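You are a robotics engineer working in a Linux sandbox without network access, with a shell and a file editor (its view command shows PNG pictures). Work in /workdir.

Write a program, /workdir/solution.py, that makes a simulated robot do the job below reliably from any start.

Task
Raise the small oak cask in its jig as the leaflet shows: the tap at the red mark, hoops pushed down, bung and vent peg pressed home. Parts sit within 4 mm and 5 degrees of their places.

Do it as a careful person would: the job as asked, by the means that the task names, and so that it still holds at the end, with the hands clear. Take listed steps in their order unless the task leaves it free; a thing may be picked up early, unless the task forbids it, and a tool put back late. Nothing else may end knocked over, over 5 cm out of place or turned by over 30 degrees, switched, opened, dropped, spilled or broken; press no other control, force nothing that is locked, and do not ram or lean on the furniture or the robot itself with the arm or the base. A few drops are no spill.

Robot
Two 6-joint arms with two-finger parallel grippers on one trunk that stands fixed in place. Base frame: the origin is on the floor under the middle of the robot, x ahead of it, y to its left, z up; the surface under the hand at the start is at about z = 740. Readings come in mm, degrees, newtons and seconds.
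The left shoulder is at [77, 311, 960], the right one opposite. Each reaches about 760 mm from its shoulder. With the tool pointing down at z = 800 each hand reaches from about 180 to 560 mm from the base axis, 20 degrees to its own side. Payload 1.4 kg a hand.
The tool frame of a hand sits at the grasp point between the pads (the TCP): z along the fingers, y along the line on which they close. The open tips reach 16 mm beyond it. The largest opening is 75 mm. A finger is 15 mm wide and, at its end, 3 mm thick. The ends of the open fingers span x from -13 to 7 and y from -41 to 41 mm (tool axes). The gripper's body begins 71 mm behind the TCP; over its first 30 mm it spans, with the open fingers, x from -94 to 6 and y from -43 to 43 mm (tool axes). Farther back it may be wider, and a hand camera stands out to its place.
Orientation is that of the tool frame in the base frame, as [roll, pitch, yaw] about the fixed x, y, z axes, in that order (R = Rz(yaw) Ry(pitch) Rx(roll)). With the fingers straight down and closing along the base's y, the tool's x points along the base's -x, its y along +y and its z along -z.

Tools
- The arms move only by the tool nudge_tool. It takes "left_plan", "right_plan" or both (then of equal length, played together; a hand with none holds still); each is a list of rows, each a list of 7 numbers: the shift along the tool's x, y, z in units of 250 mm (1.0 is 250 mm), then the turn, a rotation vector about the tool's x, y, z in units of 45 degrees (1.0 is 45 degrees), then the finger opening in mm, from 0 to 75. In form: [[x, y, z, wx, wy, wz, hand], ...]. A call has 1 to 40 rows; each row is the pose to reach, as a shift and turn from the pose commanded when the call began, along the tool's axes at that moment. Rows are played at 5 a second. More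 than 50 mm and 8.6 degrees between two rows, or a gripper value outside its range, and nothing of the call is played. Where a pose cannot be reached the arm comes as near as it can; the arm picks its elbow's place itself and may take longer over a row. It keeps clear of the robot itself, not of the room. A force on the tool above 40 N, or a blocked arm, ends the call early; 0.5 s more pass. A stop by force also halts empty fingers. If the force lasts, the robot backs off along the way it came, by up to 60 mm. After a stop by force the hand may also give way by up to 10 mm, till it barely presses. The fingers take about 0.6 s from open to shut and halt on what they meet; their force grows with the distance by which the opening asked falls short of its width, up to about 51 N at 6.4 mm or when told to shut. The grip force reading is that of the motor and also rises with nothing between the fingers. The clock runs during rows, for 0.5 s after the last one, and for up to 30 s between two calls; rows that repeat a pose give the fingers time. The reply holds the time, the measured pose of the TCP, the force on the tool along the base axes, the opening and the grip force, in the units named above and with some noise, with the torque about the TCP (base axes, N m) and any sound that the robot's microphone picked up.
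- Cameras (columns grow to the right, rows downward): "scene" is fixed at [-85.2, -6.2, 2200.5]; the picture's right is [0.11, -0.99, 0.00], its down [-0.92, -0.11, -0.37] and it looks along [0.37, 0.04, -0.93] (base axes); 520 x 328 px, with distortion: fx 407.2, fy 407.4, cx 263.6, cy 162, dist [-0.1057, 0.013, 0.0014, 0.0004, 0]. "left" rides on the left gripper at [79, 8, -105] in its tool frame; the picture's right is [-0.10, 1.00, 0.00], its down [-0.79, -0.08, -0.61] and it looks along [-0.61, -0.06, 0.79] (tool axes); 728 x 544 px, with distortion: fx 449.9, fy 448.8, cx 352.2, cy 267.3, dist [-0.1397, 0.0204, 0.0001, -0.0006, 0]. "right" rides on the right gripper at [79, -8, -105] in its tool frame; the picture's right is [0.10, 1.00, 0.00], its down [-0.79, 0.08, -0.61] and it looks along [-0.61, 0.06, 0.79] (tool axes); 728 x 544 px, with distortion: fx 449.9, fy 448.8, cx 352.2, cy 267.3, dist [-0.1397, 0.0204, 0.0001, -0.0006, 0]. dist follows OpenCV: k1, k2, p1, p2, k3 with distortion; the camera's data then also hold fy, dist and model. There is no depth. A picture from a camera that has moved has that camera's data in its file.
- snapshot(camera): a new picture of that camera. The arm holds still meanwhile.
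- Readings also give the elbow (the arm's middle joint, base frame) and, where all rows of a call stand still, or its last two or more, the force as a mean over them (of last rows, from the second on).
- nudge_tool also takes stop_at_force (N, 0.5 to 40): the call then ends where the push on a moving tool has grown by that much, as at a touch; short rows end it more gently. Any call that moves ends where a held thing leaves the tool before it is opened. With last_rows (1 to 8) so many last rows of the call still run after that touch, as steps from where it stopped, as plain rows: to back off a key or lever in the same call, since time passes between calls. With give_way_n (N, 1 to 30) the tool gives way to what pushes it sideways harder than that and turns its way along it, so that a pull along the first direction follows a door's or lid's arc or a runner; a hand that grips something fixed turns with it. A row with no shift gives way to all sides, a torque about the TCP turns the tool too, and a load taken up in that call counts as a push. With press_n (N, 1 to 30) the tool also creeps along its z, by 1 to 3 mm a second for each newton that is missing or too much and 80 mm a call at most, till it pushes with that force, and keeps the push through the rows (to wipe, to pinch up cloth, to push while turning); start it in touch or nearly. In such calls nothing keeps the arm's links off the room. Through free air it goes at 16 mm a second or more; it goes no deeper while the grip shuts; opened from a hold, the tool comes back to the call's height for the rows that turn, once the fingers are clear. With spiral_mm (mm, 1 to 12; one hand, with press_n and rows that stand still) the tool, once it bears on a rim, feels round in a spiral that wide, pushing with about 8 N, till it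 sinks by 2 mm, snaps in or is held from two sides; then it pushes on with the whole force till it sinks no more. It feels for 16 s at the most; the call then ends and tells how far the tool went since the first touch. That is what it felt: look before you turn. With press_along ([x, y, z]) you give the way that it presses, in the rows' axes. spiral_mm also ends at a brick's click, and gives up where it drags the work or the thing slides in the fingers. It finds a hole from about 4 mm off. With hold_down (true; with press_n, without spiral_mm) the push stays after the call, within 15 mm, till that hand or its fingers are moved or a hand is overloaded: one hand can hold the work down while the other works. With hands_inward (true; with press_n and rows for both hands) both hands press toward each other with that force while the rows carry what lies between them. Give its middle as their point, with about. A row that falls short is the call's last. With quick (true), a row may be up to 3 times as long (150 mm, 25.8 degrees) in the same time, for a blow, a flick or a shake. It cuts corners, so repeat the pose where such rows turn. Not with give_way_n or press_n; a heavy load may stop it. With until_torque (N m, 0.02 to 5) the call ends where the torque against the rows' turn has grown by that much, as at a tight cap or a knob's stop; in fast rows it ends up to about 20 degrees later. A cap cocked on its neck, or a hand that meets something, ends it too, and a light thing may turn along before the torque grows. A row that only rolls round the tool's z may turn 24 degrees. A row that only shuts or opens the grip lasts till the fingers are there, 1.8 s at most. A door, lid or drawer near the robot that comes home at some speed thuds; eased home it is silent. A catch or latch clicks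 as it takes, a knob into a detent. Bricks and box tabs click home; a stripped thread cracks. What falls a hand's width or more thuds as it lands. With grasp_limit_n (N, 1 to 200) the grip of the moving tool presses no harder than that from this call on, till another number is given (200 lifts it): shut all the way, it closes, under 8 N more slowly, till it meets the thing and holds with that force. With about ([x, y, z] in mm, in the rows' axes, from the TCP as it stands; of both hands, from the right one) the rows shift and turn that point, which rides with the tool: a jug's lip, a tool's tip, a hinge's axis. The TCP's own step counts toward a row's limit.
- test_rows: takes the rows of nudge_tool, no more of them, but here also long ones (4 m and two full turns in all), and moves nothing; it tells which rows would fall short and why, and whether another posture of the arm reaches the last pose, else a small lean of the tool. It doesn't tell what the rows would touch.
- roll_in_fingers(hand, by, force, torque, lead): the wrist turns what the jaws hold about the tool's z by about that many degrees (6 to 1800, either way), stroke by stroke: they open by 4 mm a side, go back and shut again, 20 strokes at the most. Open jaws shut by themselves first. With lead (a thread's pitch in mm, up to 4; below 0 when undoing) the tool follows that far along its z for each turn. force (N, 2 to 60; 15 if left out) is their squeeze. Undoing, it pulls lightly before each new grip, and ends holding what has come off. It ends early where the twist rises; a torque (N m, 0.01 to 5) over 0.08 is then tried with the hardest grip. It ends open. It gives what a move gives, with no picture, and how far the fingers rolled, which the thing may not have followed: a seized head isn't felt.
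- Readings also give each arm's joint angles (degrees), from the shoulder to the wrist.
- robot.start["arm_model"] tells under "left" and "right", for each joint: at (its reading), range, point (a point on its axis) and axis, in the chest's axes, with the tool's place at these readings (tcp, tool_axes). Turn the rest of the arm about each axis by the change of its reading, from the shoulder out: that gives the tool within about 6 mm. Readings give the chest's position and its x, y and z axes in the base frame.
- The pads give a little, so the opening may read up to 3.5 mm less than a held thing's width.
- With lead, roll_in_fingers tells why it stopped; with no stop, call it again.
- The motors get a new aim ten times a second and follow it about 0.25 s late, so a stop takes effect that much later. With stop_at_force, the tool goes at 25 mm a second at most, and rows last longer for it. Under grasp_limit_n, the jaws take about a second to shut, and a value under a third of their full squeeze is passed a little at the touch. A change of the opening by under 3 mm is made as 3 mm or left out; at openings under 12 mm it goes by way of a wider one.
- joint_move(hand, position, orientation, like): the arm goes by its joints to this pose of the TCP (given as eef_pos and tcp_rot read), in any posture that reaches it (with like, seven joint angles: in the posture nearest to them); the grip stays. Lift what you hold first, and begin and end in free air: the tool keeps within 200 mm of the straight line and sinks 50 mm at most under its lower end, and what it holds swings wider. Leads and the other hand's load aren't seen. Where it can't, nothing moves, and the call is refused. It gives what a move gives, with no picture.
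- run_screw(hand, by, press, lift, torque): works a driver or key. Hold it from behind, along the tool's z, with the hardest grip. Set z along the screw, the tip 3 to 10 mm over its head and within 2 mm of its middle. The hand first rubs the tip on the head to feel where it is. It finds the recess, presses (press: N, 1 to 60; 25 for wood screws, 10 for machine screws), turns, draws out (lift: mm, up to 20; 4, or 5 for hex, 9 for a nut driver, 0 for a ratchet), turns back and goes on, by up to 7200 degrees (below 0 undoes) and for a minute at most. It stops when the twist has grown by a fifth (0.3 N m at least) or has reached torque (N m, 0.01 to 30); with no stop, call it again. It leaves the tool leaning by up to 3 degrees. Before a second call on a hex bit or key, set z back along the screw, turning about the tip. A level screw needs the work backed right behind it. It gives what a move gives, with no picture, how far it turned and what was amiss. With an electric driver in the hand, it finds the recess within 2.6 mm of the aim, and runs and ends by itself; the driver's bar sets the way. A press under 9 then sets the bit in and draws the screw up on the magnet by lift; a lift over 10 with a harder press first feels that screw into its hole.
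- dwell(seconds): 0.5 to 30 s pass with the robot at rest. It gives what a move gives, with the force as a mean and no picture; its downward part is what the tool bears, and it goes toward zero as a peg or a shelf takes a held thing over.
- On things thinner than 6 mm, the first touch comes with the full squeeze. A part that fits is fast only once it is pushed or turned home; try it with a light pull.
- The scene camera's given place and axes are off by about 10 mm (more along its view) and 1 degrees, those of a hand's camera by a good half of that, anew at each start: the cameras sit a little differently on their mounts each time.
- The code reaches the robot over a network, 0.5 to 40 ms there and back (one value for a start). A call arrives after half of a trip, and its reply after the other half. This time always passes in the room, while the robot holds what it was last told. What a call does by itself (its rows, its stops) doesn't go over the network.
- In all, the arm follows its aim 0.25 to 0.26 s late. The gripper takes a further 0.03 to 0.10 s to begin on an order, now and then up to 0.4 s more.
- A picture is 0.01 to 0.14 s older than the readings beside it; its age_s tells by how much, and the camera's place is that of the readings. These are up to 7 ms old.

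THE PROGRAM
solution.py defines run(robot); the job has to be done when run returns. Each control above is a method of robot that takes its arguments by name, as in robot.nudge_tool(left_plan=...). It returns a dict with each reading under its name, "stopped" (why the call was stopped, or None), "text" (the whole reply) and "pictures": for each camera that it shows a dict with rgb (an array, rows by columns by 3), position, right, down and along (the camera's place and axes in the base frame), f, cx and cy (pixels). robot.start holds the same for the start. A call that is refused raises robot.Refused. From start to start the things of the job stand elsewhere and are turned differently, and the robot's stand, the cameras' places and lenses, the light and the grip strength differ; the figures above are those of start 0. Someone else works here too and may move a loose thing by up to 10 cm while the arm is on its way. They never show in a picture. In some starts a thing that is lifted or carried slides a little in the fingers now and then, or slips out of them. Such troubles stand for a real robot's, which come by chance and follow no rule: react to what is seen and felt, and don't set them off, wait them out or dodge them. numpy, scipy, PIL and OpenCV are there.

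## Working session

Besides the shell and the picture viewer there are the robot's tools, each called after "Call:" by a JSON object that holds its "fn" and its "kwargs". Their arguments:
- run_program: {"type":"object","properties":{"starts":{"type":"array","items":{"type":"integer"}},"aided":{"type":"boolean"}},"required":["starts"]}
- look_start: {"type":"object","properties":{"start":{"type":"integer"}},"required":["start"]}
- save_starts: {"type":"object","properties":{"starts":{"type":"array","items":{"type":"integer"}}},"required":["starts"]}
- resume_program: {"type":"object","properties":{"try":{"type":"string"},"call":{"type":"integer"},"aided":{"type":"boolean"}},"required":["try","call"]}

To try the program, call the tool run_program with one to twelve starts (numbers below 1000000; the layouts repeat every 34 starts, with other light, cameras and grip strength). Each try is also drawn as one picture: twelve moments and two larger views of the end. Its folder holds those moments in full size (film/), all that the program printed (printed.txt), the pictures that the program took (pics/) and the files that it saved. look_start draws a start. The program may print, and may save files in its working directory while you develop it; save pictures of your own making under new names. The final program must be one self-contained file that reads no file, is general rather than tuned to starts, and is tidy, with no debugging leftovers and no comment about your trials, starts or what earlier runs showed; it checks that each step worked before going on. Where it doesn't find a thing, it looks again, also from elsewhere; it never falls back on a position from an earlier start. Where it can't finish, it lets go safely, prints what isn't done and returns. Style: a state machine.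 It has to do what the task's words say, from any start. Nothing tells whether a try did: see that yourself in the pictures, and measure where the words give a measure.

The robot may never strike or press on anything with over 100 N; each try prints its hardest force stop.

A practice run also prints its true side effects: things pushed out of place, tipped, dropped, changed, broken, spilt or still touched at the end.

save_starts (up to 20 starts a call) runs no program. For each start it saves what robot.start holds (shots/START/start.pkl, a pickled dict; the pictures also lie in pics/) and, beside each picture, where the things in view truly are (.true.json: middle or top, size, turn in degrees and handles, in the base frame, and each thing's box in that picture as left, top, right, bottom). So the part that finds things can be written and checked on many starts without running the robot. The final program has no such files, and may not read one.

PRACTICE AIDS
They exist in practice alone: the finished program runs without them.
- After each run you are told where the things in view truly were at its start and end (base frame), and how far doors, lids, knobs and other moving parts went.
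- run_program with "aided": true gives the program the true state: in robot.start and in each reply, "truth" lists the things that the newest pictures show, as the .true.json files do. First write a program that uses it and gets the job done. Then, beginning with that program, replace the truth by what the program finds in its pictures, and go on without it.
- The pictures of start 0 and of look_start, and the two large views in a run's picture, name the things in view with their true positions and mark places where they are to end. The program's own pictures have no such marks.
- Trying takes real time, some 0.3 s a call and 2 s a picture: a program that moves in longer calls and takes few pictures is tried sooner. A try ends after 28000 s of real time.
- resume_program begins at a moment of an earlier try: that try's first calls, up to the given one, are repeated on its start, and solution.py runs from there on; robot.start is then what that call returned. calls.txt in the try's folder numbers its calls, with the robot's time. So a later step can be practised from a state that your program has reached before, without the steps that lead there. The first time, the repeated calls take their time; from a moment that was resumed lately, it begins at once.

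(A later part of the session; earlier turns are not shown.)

```bash
cd /workdir/dev; cat src/50_arm.py src/60_cell.py
```

```text
# ---------------------------------------------------------------- motion

class LostGrip(Trouble):
    """The held thing has left the fingers."""


@lru_cache(60)
def hand_spheres(width):
    """Rows of x, y, z and radius that cover the gripper and its camera in the tool frame."""
    rows = []
    for z, count in ((15, 3), (10, 4), (4, 5), (-3, 5), (-10, 6), (-19, 6), (-31, 5), (-45, 5), (-58, 6)):
        thick, back = [np.interp(-z, -line[:, 2], line[:, k]) for line, k in ((FINGER_FRONT, 1), (FINGER_BACK, 0))]
        radius = max(thick, 2.6) / 2
        rows += [(x, side * (width / 2 + radius), z, radius)
                 for x in np.linspace(7 - radius, back + radius, count) for side in (1, -1)]
    rows += [(x, y, -75, 16) for x in np.linspace(-83, -5, 5) for y in (-32, -11, 11, 32)]
    rows += [(-76, 0, -95, 26), (-44, 0, -108, 38), (-44, 0, -140, 38), (-85, 0, -166, 42), (82, 0, -109, 27)]
    return np.array(rows + [(x, 0, -113, 15) for x in (0, 18, 36, 54)], float)


def fence(x0, x1, y0, y1, z0, z1):
    return Body("fence", Shape().box(x0, x1, y0, y1, z0, z1, "unknown", False), np.eye(4))


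class Arm:
    """One arm: its state, its paths through the room, and their execution against the joints' friction."""

    LEVER = np.array([8.0, 8.0, 6.0, 4.5, 3.5, 2.0])
    STIFFNESS = np.array([80.0, 80.0, 80.0, 10.0, 10.0, 10.0])

    def __init__(self, cell, hand):
        self.cell, self.hand = cell, hand
        self.kinematics = Kinematics(cell.robot.start, hand)
        self.calibration = Calibration(self.kinematics, hand)
        self.local = np.eye(4)
        self.held, self.grip = None, None
        self.read(cell.robot.start)
        self.command, self.opening = self.q.copy(), 75.0
        self.rise = np.array([0.22, 0.7, 0.4, 0.5, 0.42, 0.28])
        self.fall = -self.rise
        self.in_step = True

    # state

    def read(self, reply):
        R = Rotation.from_euler("xyz", reply[self.hand + "_tcp_rot"], degrees=True).as_matrix()
        self.q = self.kinematics.solve(pose(R, reply[self.hand + "_eef_pos"]))[0]
        self.width = reply[self.hand + "_width"]
        self.force = np.array(reply[self.hand + "_wrist_force"], float)
        self.carry()

    def carry(self):
        if self.held:
            self.held.pose = self.tool() @ self.grip

    def tool(self, q=None):
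        return self.local @ self.calibration.tool(self.q if q is None else q)

    def solve(self, T):
        return self.calibration.solve(inv(self.local) @ T)

    @contextmanager
    def unbiased(self):
        """Sets aside the correction that holds only near the present posture."""
        kept, self.local = self.local, np.eye(4)
        try:
            yield
        finally:
            self.local = kept

    def take(self, body):
        self.held, self.grip = body, None if body is None else inv(self.tool()) @ body.pose

    # clearance

    def spheres(self, q, width=None):
        """Centres and radii of spheres that cover the hand and the arm from the elbow on."""
        rows = hand_spheres(round(max(self.width, self.opening) if width is None else width, 1))
        joints = self.kinematics.forward(q)[1]
        share = np.linspace(0, 1, 7)[:, None]
        fore = joints[..., 2:3, :] + share * (joints[..., 3:4, :] - joints[..., 2:3, :])
        upper = joints[..., 1:2, :] + share[4:6] * (joints[..., 2:3, :] - joints[..., 1:2, :])
        points = np.concatenate([apply(self.tool(q), rows[:, :3]), joints[..., 4:5, :], fore, upper], -2)
        return points, np.r_[rows[:, 3], 42, np.full(9, 46.0)]

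    def load(self, q):
        points = self.held.shape.skin()
        return apply(self.tool(q) @ self.grip, points), np.full(len(points), 1.0)

    def gaps(self, q, width=None, skip=(), loaded=True):
        """Least distance of the arm and its load from everything else, for each posture."""
        parts = [self.spheres(q, width)] + ([self.load(q)] if self.held and loaded else [])
        points, radii = np.concatenate([p for p, _ in parts], -2), np.concatenate([r for _, r in parts])
        gap = self.cell.gaps(points, radii, (self.held, *skip))
        other = self.cell.other(self)
        if other in skip:
            return gap
        return np.minimum(gap, apart(self.spheres(q, width), other.spheres(other.q)) - 25)

    # paths

    def steps(self, a, b, size=12.0):
        count = int((np.abs(b - a) * self.LEVER).sum() / 1.5 / size) + 1
        return a + (b - a) * np.arange(1, count + 1)[:, None] / count

    def route(self, goal, margin=18.0):
        """Corner postures of a free way to the goal, from a lazily checked road map."""
        ends = np.array([self.q, goal])
        end_gaps, end_points = self.gaps(ends), self.tool(ends)[:, :3, 3]

        def free(q):
            away = norm(self.tool(q)[:, None, :3, 3] - end_points)
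            need = np.minimum(margin, (end_gaps + 0.2 * away - 2).min(1))
            return (self.gaps(q) >= need) & (self.kinematics.room(q) > min(3, self.kinematics.room(ends).min() - 0.1))

        if free(self.steps(*ends)).all():
            return [goal]
        rng = np.random.default_rng(0)
        for count in (120, 400):
            share = np.clip(rng.uniform(-0.5, 1.5, (count, 1)), 0, 1)
            scale = rng.uniform(0.15, 1.3, (count, 1))
            drawn = ends[0] + share * (ends[1] - ends[0]) + scale * rng.normal([0, -14, -2, -8, 0, 0], [8, 12, 14, 16, 14, 14], (count, 6))
            nodes = np.r_[ends, drawn[free(drawn)]]
            cost = norm((nodes[:, None] - nodes) * self.LEVER) + 40
            checked = set()
            for _ in range(count):
                before = dijkstra(cost, indices=1, return_predecessors=True)[1]
                if before[0] < 0:
                    break
                chain = [0]
                while chain[-1] != 1:
                    chain.append(before[chain[-1]])
                for i, j in zip(chain, chain[1:]):
                    if (i, j) not in checked and not free(self.steps(nodes[i], nodes[j])).all():
                        cost[i, j] = cost[j, i] = 0
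                        break
                    checked.add((i, j))
                else:
                    return list(nodes[chain[1:]])
        raise Trouble(f"no free way for the {self.hand} arm")

    def travel(self, goal, margin=18.0, opening=None):
        """Goes to a posture round all that is known, slower where it passes close."""
        fine, last = [], self.q
        if opening is not None:
            self.opening = opening
        for corner in self.route(goal, margin):
            part = self.steps(last, corner, 4.0)
            stride = np.clip(ndimage.minimum_filter1d(self.gaps(part), 9) / 4.5, 2, 9)
            mark = np.floor(np.cumsum(1 / stride))
            fine += list(part[:-1][np.diff(mark) > 0]) + [corner]
            last = corner
        self.play(fine)

    def straight(self, T, step=8.0):
        """Postures along the straight way of the tool to T."""
        way = untwist(inv(self.tool()) @ T)
        q, room = self.solve(between(self.tool(), T, int(max(norm(way[:3]), 3 * norm(way[3:])) / step) + 1))
        if room.min() < min(1.5, self.kinematics.room(self.q) - 0.5):
            raise Trouble(f"the {self.hand} arm cannot follow a straight way")
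        return q

    def slide(self, T, step=8.0, learn=True):
        self.play(self.straight(T, step), learn=learn)

    # execution

    def send(self, commands, opening=None, **options):
        """Plays commanded postures as rows."""
        if opening is not None:
            self.opening = float(np.clip(opening, 0, 75))
        limits = self.kinematics.limits + [0.3, -0.3]
        queue, last = [], self.command
        for q in np.clip(commands, limits[:, 0], limits[:, 1]):
            way = untwist(inv(self.kinematics.tool(last)) @ self.kinematics.tool(q))
            count = int(max(norm(way[:3]) / 44, norm(way[3:]) / 7.5)) + 1
            queue += list(last + (q - last) * np.arange(1, count + 1)[:, None] / count)
            last = q
        for first in range(0, len(queue), 40):
            part = np.array(queue[first:first + 40])
            ways = untwist(inv(self.kinematics.tool(self.command)) @ self.kinematics.tool(part)) / np.repeat([250, 45], 3)
            rows = np.c_[ways, np.full(len(part), self.opening)].tolist()
            reply = self.cell.note(self.cell.robot.nudge_tool(**{self.hand + "_plan": rows}, **options))
            self.command = part[-1]
            if reply["stopped"]:
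                self.command, self.in_step = self.q.copy(), False
                raise Trouble(f"the {self.hand} arm was stopped: {reply['stopped']}")

    def play(self, postures, learn=True):
        """Moves through postures, leading each joint by as much as its friction holds it back."""
        aim, command, commands = self.q.copy(), self.command.copy(), []
        run = np.zeros(6)
        for q in postures:
            change = np.where(np.abs(q - aim) > 0.04, q - aim, 0)
            run = np.where(change * run < 0, 0, run) + change
            aim = aim + change
            command = np.where(change == 0, command, aim + np.where(change > 0, self.rise, self.fall))
            commands.append(command)
        self.send(commands + [command])
        if learn and not self.in_step:
            moved = np.abs(run) > 1.5
            self.command = np.where(moved, self.q + np.where(run > 0, self.rise, self.fall), self.command)
            self.in_step = moved.sum() > 3
        elif learn:
            lag = np.clip(self.command - self.q, -2.2, 2.2)
            gain = np.where(np.abs(run) > 0.5, 0.45, np.where((self.q - aim) * run < 0, 0.45, 0.3))
            self.rise += np.where(run > 0, gain * (lag - self.rise), 0)
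            self.fall += np.where(run < 0, gain * (lag - self.fall), 0)

    def settle(self, T, within=0.8, point=(0, 0, 0), tries=6):
        """Corrects the last millimetres, until a point given in the tool frame is where T has it."""
        goal = self.solve(T)[0]
        for _ in range(tries):
            error = apply(self.tool(), point) - apply(T, point)
            if norm(error * [1, 1, 0.7]) < within and norm(untwist(inv(T) @ self.tool())[3:]) < 0.7:
                break
            _, joints, axes = self.kinematics.forward(self.q)
            J = np.cross(axes, apply(self.tool(), point) - joints).T * np.pi / 180
            best = None
            for chosen in itertools.product((0, 1), repeat=6):
                moving = np.array(chosen, bool)
                A = np.r_[J, 1.2 * np.eye(6)][:, moving]
                change = np.zeros(6)
                change[moving] = np.linalg.lstsq(A, np.r_[-error, 1.2 * (goal - self.q)], rcond=None)[0]
                cost = (norm(J @ change + error) ** 2 + 1.44 * norm(self.q + change - goal) ** 2
                        + (0.012 * norm(J.T) ** 2 * moving).sum())
                if moving.any() and (best is None or cost < best[0]):
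                    best = cost, change
            self.play([self.q + best[1]])
        return apply(self.tool(), point) - apply(T, point)

    def set_opening(self, opening, **options):
        self.send([self.command] * 2, opening, **options)

    def deflection(self, force, point):
        """How far the joints' commands must lead for a point (tool frame) to push with a force (N)."""
        tool, joints, axes = self.kinematics.forward(self.q)
        return np.degrees(np.cross(axes, apply(tool, point) - joints) @ force / 1000 / self.STIFFNESS)


def apart(first, second):
    """Least distance between sets of spheres (many postures of the first) and one other set."""
    (a, ra), (b, rb) = first, second
    keep_a, keep_b = [(r > 12.5) | (np.arange(len(r)) % 6 == 0) for r in (ra, rb)]
    d = cdist(a[..., keep_a, :].reshape(-1, 3), b[keep_b]) - rb[keep_b]
    return (d.min(1).reshape(a.shape[:-2] + (-1,)) - ra[keep_a]).min(-1)


class Cell:
    """The two arms, their cameras, and what is known of the things on the table."""

    def __init__(self, robot):
        self.robot = robot
        self.bodies = {}
        self.jig_free = True
        self.unseen = fence(150, 900, -700, 800, 700, 912)
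        self.leaflet = Body("leaflet", Shape().box(0, 200, -170, 430, -20, 330, "unknown", False), on_table(738, 0) @ turn(1, 14))
        self.fences = [self.unseen, self.leaflet, fence(-300, 135, -600, 600, 0, 905), fence(-300, 120, -190, 190, 0, 1700),
                       fence(0, 1200, -1200, -575, 0, 930)]
        self.arms = {hand: Arm(self, hand) for hand in HANDS}

    def other(self, arm):
        return self.arms[HANDS[arm.hand == "left"]]

    def add(self, name, shape, at):
        self.bodies[name] = Body(name, shape, at)
        return self.bodies[name]

    def staves(self):
        return [body for body in self.bodies.values() if body.shape in (STAVE, TAP_STAVE)]

    @contextmanager
    def without(self, *bodies):
        """Leaves bodies out of the known things for a while."""
        kept = self.bodies
        self.bodies = {name: body for name, body in kept.items() if body not in bodies}
        try:
            yield
        finally:
            self.bodies = kept

    def note(self, reply):
        for arm in self.arms.values():
            arm.read(reply)
        return reply

    def gaps(self, points, radii, skip=()):
        """Least distance of each set of spheres from the table and the things on it."""
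        flat, sizes = points.reshape(-1, 3), np.broadcast_to(radii, points.shape[:-1]).ravel()
        gap = np.minimum(flat[:, 2] - sizes - TABLE, 80)
        for body in [*self.bodies.values(), *self.fences]:
            if body not in skip:
                box = apply(body.pose, body.shape.corners)
                near = np.flatnonzero(((flat > box.min(0) - 90) & (flat < box.max(0) + 90)).all(1))
                if len(near):
                    gap[near] = np.minimum(gap[near], body.shape.distance(apply(inv(body.pose), flat[near]), sizes[near]))
        return gap.reshape(points.shape[:-1]).min(-1)

    # looking

    def view_of(self, arm, picture):
        view = View(picture, arm.tool() @ arm.calibration.mount(), arm.hand)
        other = self.other(arm)
        joints = other.kinematics.forward(other.q)[1]
        limbs = Shape()
        for a, b in zip(joints[1:4], joints[2:5]):
            limbs.block([end + 38 * np.array(c) for end in (a, b) for c in ((1, 1, 0), (1, -1, 0), (-1, 0, 1), (-1, 0, -1))], "unknown", False)
        view.q, view.fingers = arm.q.copy(), hand_shape(round(arm.width, 1))
        view.blockers = [Body("hand", hand_shape(round(other.width, 1)), other.tool()), Body("arm", limbs, np.eye(4))]
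        view.cover(self.own_hand(view))
        return view

    def look(self, arm):
        self.note(self.robot.dwell(seconds=0.5))
        return self.view_of(arm, self.robot.snapshot(camera=arm.hand)["pictures"][arm.hand])

    def own_hand(self, view):
        return Body("hand", view.fingers, view.pose @ inv(self.arms[view.hand].calibration.mount()))

    def scene(self, view):
        return [*self.bodies.values(), *view.blockers, self.own_hand(view), self.leaflet]

    def renew(self, views):
        """Gives earlier views the camera poses of the present calibration."""
        for view in views:
            calibration = self.arms[view.hand].calibration
            view.pose = calibration.tool(view.q) @ calibration.mount()

    def viewpoints(self, arm, target, distance, elevation, count=6000, row=140):
        """Free postures from which the arm's camera has the target near the given row of its picture."""
        rng = np.random.default_rng(len(self.bodies))
        azimuth = heading(target - arm.kinematics.base) + rng.uniform(-110, 110, count)
        cameras = (shift(*target) @ turn(2, azimuth) @ turn(1, 90 + rng.uniform(*elevation, count))
                   @ shift(0, 0, -rng.uniform(*distance, count)) @ turn(2, rng.uniform(-180, 180, count))
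                   @ turn(0, -np.degrees(np.arctan((267 - row) / 450))))
        q, room = arm.solve(cameras @ inv(arm.calibration.mount()))
        q = q[room > 7][:300]
        return q[arm.gaps(q, skip=[self.other(arm)]) > 22] if len(q) else q

    def park(self, arm):
        """Takes the arm out of the other's way, to its own side."""
        side = 1 if arm.hand == "left" else -1
        arm.local = np.eye(4)
        arm.travel(np.array([18.0 * side, -22, 118, 50, 0, 0]))

    # calibration

    def sight_fingers(self, view):
        calibration = self.arms[view.hand].calibration
        hand, kept = self.own_hand(view), view.pose
        view.pose = hand.pose @ calibration.nominal
        loose = Loose(view, 1.3 * calibration.SIGMA[6:12])
        result = fit([view], [hand], lambda view: [hand, *self.bodies.values()], [loose], [loose])[hand]
        if result.share > 0.6:
            calibration.mounts.append((inv(hand.pose) @ view.pose, weight_of(loose.covariance, [0.2] * 3 + [0.1] * 3)))
        view.pose = kept

    def sight_jig(self, view):
        """Finds the jig in a view without trusting the camera's pose; returns where it appears to stand."""
        calibration = self.arms[view.hand].calibration
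        known = self.bodies.get("jig")
        middle, reach = (known.pose[:2, 3], (70, 70)) if known else ((560, 50), (330, 420))
        yaws = heading(known.pose[:, 0]) + np.arange(-9, 10, 3) if known else np.arange(-180, 180, 6)
        for at, _ in candidates([view], JIG, yaws, middle, reach, 1, step=2.5 if known else 4.0):
            jig = Body("jig", JIG, at)
            sight = apply(inv(at), view.pose[:3, 3])
            line = turn(2, heading(sight)) @ turn(1, np.degrees(np.arccos(unit(sight)[2])))
            loose = Loose(jig, [5, 5, 18, 3, 3, 3], shift(0, 0, 14) @ line)
            others = [body for body in self.bodies.values() if body is not known]
            fit([view], [jig], lambda view: [jig, self.own_hand(view), *view.blockers, *others], [loose], [loose])
            kept, loose = view.pose, Loose(view, [12, 12, 12, 3, 3, 3])
            result = fit([view], [jig], lambda view: [jig, self.own_hand(view), *view.blockers, *others], [loose])[jig]
            seen, view.pose = inv(jig.pose) @ view.pose, kept
            if result.share > 0.7 and result.faint > 0.45 and result.count > 40:
                calibration.sightings.append((view.q, seen, weight_of(loose.covariance, [0.5] * 3 + [0.08] * 3)))
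                return at
        return None

    def calibrate(self, arm, distance, count):
        """Looks at the jig from postures that differ as much as they can from those used so far."""
        jig, views = self.bodies["jig"], []
        options = self.viewpoints(arm, jig.pose[:3, 3] + 20 * UP, distance, (40, 88))
        options = options[arm.gaps(options) > 22]
        options = options[[clear_view(self, arm, q, jig) > 0.75 for q in options]]
        chosen, spread = [], np.array([0.5, 1, 1, 1.3, 1.3, 0.6])
        used = [q for q, _, _ in arm.calibration.sightings] or [arm.q]
        while len(chosen) < min(count, len(options)):
            chosen.append(options[cdist(options * spread, np.array(used + chosen) * spread).min(1).argmax()])
        while chosen:
            arm.travel(chosen.pop(int(np.argmin(norm((chosen - arm.q) * arm.LEVER)))), 25)
            views.append(self.look(arm))
            if len(arm.calibration.mounts) < 5:
                self.sight_fingers(views[-1])
            self.sight_jig(views[-1])
            jig.pose = arm.calibration.update(jig.pose, np.array([30, 30, 5]) * self.jig_free)
        return views


def clear_view(cell, arm, q, body, points=None, blockers=()):
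    """The share of a body's points that the arm's camera would see from posture q."""
    tool = arm.tool(q)
    camera = tool @ arm.calibration.mount()
    points = apply(body.pose, body.shape.skin() if points is None else points)
    seen = apply(inv(camera), points)
    x, y = seen[:, 0] / seen[:, 2], seen[:, 1] / seen[:, 2]
    framed = (seen[:, 2] > 60) & (np.abs(x) < 0.78) & (y > -0.58) & (y < 0.33)
    scene = [other for other in cell.bodies.values() if other is not body and other.shape.half[2] > 20]
    scene += [Body("hand", hand_shape(round(arm.opening)), tool), *blockers]
    depth = cast(scene, camera[:3, 3], unit(points - camera[:3, 3]))[0]
    return (framed & (depth > norm(seen) - 3)).mean()
```

```bash
cd /workdir/dev; cat src/65_find.py src/70_grasp.py src/80_handle.py
```

```text
# ---------------------------------------------------------------- finding things

WHOLE_TABLE = (540.0, 40.0), (330.0, 600.0)


def refine(cell, views, body, sigma, riders=(), pivot=np.eye(4)):
    """Fits a body, with all that rides on it, to the three views that show it best. Returns how well it fits."""
    group = [body, *riders]
    points = apply(body.pose, body.shape.skin())

    def scene(view):
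        return [other for other in cell.scene(view) if other not in group] + group

    def merit(view, shown):
        return -shown / norm(view.pose[:3, 3] - body.pose[:3, 3])

    views = sorted(views, key=lambda view: merit(view, view.shows(points)[1].mean()))[:6]
    if len(views) > 3:
        views = sorted(views, key=lambda view: merit(view, expect(view, body, scene(view)).firm.sum()))[:3]
    loose = Loose(body, sigma, pivot, riders)
    cameras = [Loose(view, [1.5, 1.5, 1.5, 0.3, 0.3, 0.3]) for view in views] if len(views) > 1 else []
    results = fit(views, group, scene, [loose, *cameras], [loose])
    for camera in cameras:
        camera.set(np.zeros(6))
    result = results[body]
    result.riders = [results[rider].share for rider in riders]
    return result


def seen(result, least=0.62):
    return result.share > least and result.count > 14


def vacant(cell, body, skip=()):
    """Whether a body is clear of all that is known."""
    points = apply(body.pose, body.shape.skin())
    return all(other.shape.distance(apply(inv(other.pose), points), np.zeros(len(points))).min() > -4
               and norm(other.pose[:3, 3] - body.pose[:3, 3]) > 15
               for other in cell.bodies.values() if other is not body and other not in skip)


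def find_rack(cell, views, name, region=WHOLE_TABLE):
    """Adds a rack that is not known yet, and the staves that stand in it."""
    for at, _ in candidates(views, RACK, np.arange(-180, 0, 4), *region, 12, step=4.0):
        if not vacant(cell, Body(name, RACK, at)):
            continue
        trials = []
        for flip in (0, 180):
            rack = Body(name, RACK, at @ shift(*RACK.middle[:2], 0) @ turn(2, flip) @ shift(*-RACK.middle[:2], 0))
            staves = [Body(f"{name} stave {k}", STAVE, rack.pose @ socket) for k, socket in enumerate(SOCKETS)]
            result = refine(cell, views, rack, [6, 6, 0.5, 0.3, 0.3, 2.5], staves)
            trials.append((result.share + np.mean(result.riders), result, rack, staves))
        _, result, rack, staves = max(trials, key=lambda trial: trial[0])
        if seen(result) and np.median(result.riders) > 0.4:
            cell.bodies.update({body.name: body for body in (rack, *staves)})
            return True
    return False


def find_tap(cell, views):
    """Marks the stave that shows brass on its round face."""
    def brass(stave):
        spots = apply(stave.pose, np.stack(grid([74, 82], [-3, 3], [40, 46]), -1))
        facing = [view for view in views if apply(inv(stave.pose), view.pose[:3, 3])[0] > 90]
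        shown = [(view, *view.shows(spots)) for view in facing]
        return np.mean([view.chance([KIND["brass"]], pixels[None]).mean() for view, pixels, ok in shown if ok.all()] or [0])

    stave = max(cell.staves(), key=brass, default=None)
    if stave is None or brass(stave) < 0.25:
        return False
    stave.shape = TAP_STAVE
    return True


def find_flat(cell, views, name, shape, region=WHOLE_TABLE):
    """Adds a hoop or a lid that lies on the table, or moves it to where it lies now."""
    with cell.without(cell.bodies.get(name)):
        for at, _ in candidates(views, shape, [0], *region, 6):
            trial = Body(name, shape, at)
            if vacant(cell, trial) and identify(cell, views, trial):
                break
        else:
            return False
    cell.bodies.setdefault(name, trial).pose = trial.pose
    return True


def identify(cell, views, body):
    """Fits a flat part near its supposed pose. The two lids differ only in their inner edges."""
    result = refine(cell, views, body, [6, 6, 0.5, 0.3, 0.3, 12 * (body.shape is BOTTOM)])
    if body.shape is BOTTOM and seen(result):
        turned = [Body(body.name, BOTTOM, body.pose @ turn(2, 36 * k)) for k in range(5)]
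        fits = [(refine(cell, views, each, [0.7, 0.7, 0.3, 0.2, 0.2, 1]), each.pose) for each in turned]
        result, body.pose = max(fits, key=lambda pair: pair[0].faint)
    return seen(result) and (result.faint > 0.62 or body.shape not in (BOTTOM, HEAD))


def find_tray(cell, views, region=WHOLE_TABLE):
    """Adds the tray with the bung and the vent peg in it."""
    for spot, _ in candidates(views, BUNG, [0], *region, 3, z=TRAY_SEATS["bung"][2, 3]):
        for at, _ in candidates(views, TRAY, np.arange(-180, 0, 10), spot[:2, 3], (45, 45), 2):
            yaw = heading(at[:, 0]) + 180 * (apply(inv(at), spot[:3, 3])[0] > 0)
            tray = Body("tray", TRAY, spot @ turn(2, yaw) @ inv(TRAY_SEATS["bung"]))
            riders = [Body(name, shape, tray.pose @ TRAY_SEATS[name]) for name, shape in (("bung", BUNG), ("peg", PEG))]
            result = refine(cell, views, tray, [4, 4, 0.5, 0.3, 0.3, 10], riders)
            if seen(result) and result.riders[0] > 0.5:
                cell.bodies.update({body.name: body for body in (tray, *riders)})
                return True
    return False


def find_leaflet(cell, views):
    """Puts the leaflet's fence at the near edge of the wide white patch beyond the jig."""
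    x, y = np.arange(cell.bodies["jig"].pose[0, 3] + 110, 1000, 4), np.arange(-450, 650, 10)
    white = ndimage.binary_opening(mosaic(views, x, y, 0, [KIND["unknown"]])[0][0] > 0.4, np.ones((3, 8)))
    wide = np.flatnonzero(white.sum(1) > 18)
    if len(wide):
        span = y[white[wide[0]:wide[0] + 5].any(0)]
        cell.leaflet.shape = Shape().box(0, 200, span[0] - 15, span[-1] + 15, -20, 330, "unknown", False)
        cell.leaflet.pose = on_table(x[wide[0]] - 6, 0) @ turn(1, 12)


# ---------------------------------------------------------------- choosing grasps

class Pinch:
    """The ways to pinch a part: at spots on its top whose y is the closing line, leaning about that line.

    With a skew the fingers come down turned by so many degrees, and their squeeze turns the part square to them.
    """

    def __init__(self, spots, width, depth, clearance, lift, skews=(0,), cost=0.0):
        self.width, self.depth, self.lift = width, depth, lift
        skew, flip, lean = grid(skews, [0, 180], np.arange(-20, 71, 5))
        ahead = 3.5 * np.clip(lean / 30, -1, 1)
        tools = (shift(0, 0, (5.1 - np.abs(ahead)) * np.abs(np.sin(np.radians(lean))) - depth)
                 @ turn(2, flip) @ DOWN @ turn(1, -lean) @ shift(-1.2 - ahead, 0, -15.8))
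        spots = spots.reshape(-1, 1, 4, 4)
        self.poses, self.holds = [(spots @ each).reshape(-1, 4, 4) for each in (turn(2, skew) @ tools, tools)]
        self.costs = np.resize((lean / 35) ** 2 + (skew / 35) ** 2, len(self.poses)) + cost
        self.opening = width + 2 * clearance


AROUND = turn(2, np.arange(0, 360, 10))
PINCHES = {
    IRON: Pinch(AROUND @ shift(0, 63.7, 20), 2, 10, 11, 30),
    COPPER: Pinch(AROUND @ shift(0, 68.5, 16), 2, 9, 11, 30),
    BOTTOM: Pinch(shift([-20, 0, 20], 0, 22), 16, 10.5, 20, 30, np.arange(-40, 41, 10)),
    HEAD: Pinch(AROUND[:18] @ shift(0, 0, 21), 37.5, 10, 10, 30),
    BUNG: Pinch(AROUND[:18] @ shift(0, 0, 28), 29, 10, 9, 30),
    PEG: Pinch(AROUND[:18] @ shift(0, 0, 36.5), 12, 13, 9, 30),
}
BY_FACES = Pinch(shift(57.7, 0, 150) @ turn(2, 90), 9.3, 18, 10, 34)
BY_SIDES = Pinch(shift(59.3, 0, 150), 38, 16, 8, 34, cost=1.0)
RELEASE = 8.0


def raised(T, height):
    return shift(0, 0, height) @ T


def strain(arm, tools, lift):
    """Postures for tool poses and for the same poses lifted, and a cost that grows toward the joints' limits."""
    q, room = arm.calibration.solve(np.stack([tools, raised(tools, lift)]))
    room = room.min(0)
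    return q, np.where(room > 3.5, 7 / np.maximum(room, 1), np.inf)


def rate(arm, tools, width, lift, skip=(), least=1.5):
    """What each tool pose costs an arm that comes from above; endless where it cannot be taken."""
    q, cost = strain(arm, tools, lift)
    able = np.isfinite(cost)
    if able.any():
        with arm.unbiased():
            gap = arm.gaps(q[:, able], width, (*skip, arm.cell.other(arm)), loaded=False).min(0)
        cost[able] += np.where(gap > least, 2 / np.maximum(gap, 0.5), np.inf)
    return cost


def cheapest(arm, body, pinch, holds, costs, targets):
    """The least total cost over holds and targets, with the index of each."""
    tools = targets[:, None] @ holds
    bound = strain(arm, tools, pinch.lift)[1] + costs
    order = np.argsort(bound, axis=None)[:np.isfinite(bound).sum()]
    for first in range(0, len(order), 200):
        target, hold = np.unravel_index(order[first:first + 200], bound.shape)
        total = costs[hold] + rate(arm, tools[target, hold], pinch.width + RELEASE, pinch.lift, [body], 0.3)
        if np.isfinite(total).any():
            return total.min(), hold[total.argmin()], target[total.argmin()]
    return np.inf, None, None


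def plan_move(cell, body, pinch, targets, hands=HANDS):
    """The cheapest arm, grasp and target for moving a body; None if there is none."""
    moves = []
    for arm in (cell.arms[hand] for hand in hands):
        costs = rate(arm, body.pose @ pinch.poses, pinch.opening, pinch.lift) + pinch.costs
        able = np.flatnonzero(np.isfinite(costs))
        cost, hold, target = cheapest(arm, body, pinch, pinch.holds[able], costs[able], targets)
        if np.isfinite(cost):
            moves.append(SimpleNamespace(arm=arm, body=body, pinch=pinch, grasp=pinch.poses[able[hold]],
                                         hold=pinch.holds[able[hold]], target=targets[target], cost=cost))
    return min(moves, key=lambda move: move.cost, default=None)


# ---------------------------------------------------------------- handling

class Moved(Trouble):
    """A thing is not where it was last seen."""


def observe(cell, arms, anchors, things):
    """Looks with some arms. Corrects their poses against the anchors, and fits things (body, sigma, pivot)."""
    views = [cell.look(arm) for arm in arms]
    bodies = [body for body, _, _ in things]
    target = apply(things[0][0].pose, things[0][2][:3, 3]) if things else anchors[0].pose[:3, 3]

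    def camera(view, riders=()):
        return Loose(view, [2.5, 2.5, 2.5, 0.5, 0.5, 0.5], inv(view.pose) @ shift(*target), riders)

    for arm, view in zip(arms, views) if anchors else ():
        loose = camera(view, [arm.held] if arm.held else [])
        fit([view], anchors, cell.scene, [loose], [loose])
    loose = [Loose(*thing) for thing in things]
    results = fit(views, [*anchors, *bodies], cell.scene, loose + [camera(view) for view in views if anchors], loose)
    for arm, view in zip(arms, views):
        arm.local = view.pose @ inv(arm.calibration.tool(view.q) @ arm.calibration.mount())
        if arm.held in bodies:
            arm.take(arm.held)
        arm.carry()
    return SimpleNamespace(views=views, fits=results, doubt=[np.sqrt(np.diag(each.covariance)) for each in loose])


def pick(cell, move):
    """Takes a part and lifts it clear."""
    arm, body, pinch = move.arm, move.body, move.pinch
    spot = shift(*apply(move.grasp, [0, 0, 10]))
    arm.local = np.eye(4)
    arm.travel(arm.solve(raised(body.pose @ move.grasp, pinch.lift))[0], opening=pinch.opening)
    for height, sigma in ((pinch.depth + 4, [4, 4, 3, 0.7, 0.7, 2]), (0, [1.5, 1.5, 1.5, 0.5, 0.5, 1])):
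        if not seen(observe(cell, [arm], [], [(body, sigma, spot)]).fits[body], 0.5):
            raise Moved(f"the {body.name} is not where it was")
        goal = raised(body.pose @ move.grasp, height)
        arm.slide(goal, 5)
        arm.settle(goal, 1.2, (0, 0, 12), 3)
    arm.set_opening(0)
    body.pose = arm.tool() @ inv(move.hold)
    arm.take(body)
    arm.slide(raised(arm.tool(), pinch.lift), 5)
    skew = norm(untwist(inv(move.grasp) @ move.hold)[3:])
    return observe(cell, [arm], [], [(body, [2, 2, 2, 3, 3, 3 + skew / 3], spot)])


def bring(arm, pinch, targets):
    """Carries the held part to above the best of its targets, and returns that one."""
    index = cheapest(arm, arm.held, pinch, inv(arm.grip)[None], np.zeros(1), targets)[2]
    if index is None:
        raise Trouble(f"the {arm.held.name} cannot be set down as it is held")
    arm.local = np.eye(4)
    arm.travel(arm.solve(raised(targets[index], pinch.lift) @ inv(arm.grip))[0])
    return targets[index]


def steer(arm, target, point=(0, 0, 0), within=0.8):
    """Moves the held part to a pose, with most care for one of its points."""
    goal = target @ inv(arm.grip)
    arm.slide(goal, 5)
    arm.settle(goal, within, apply(arm.grip, point), 4)
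```

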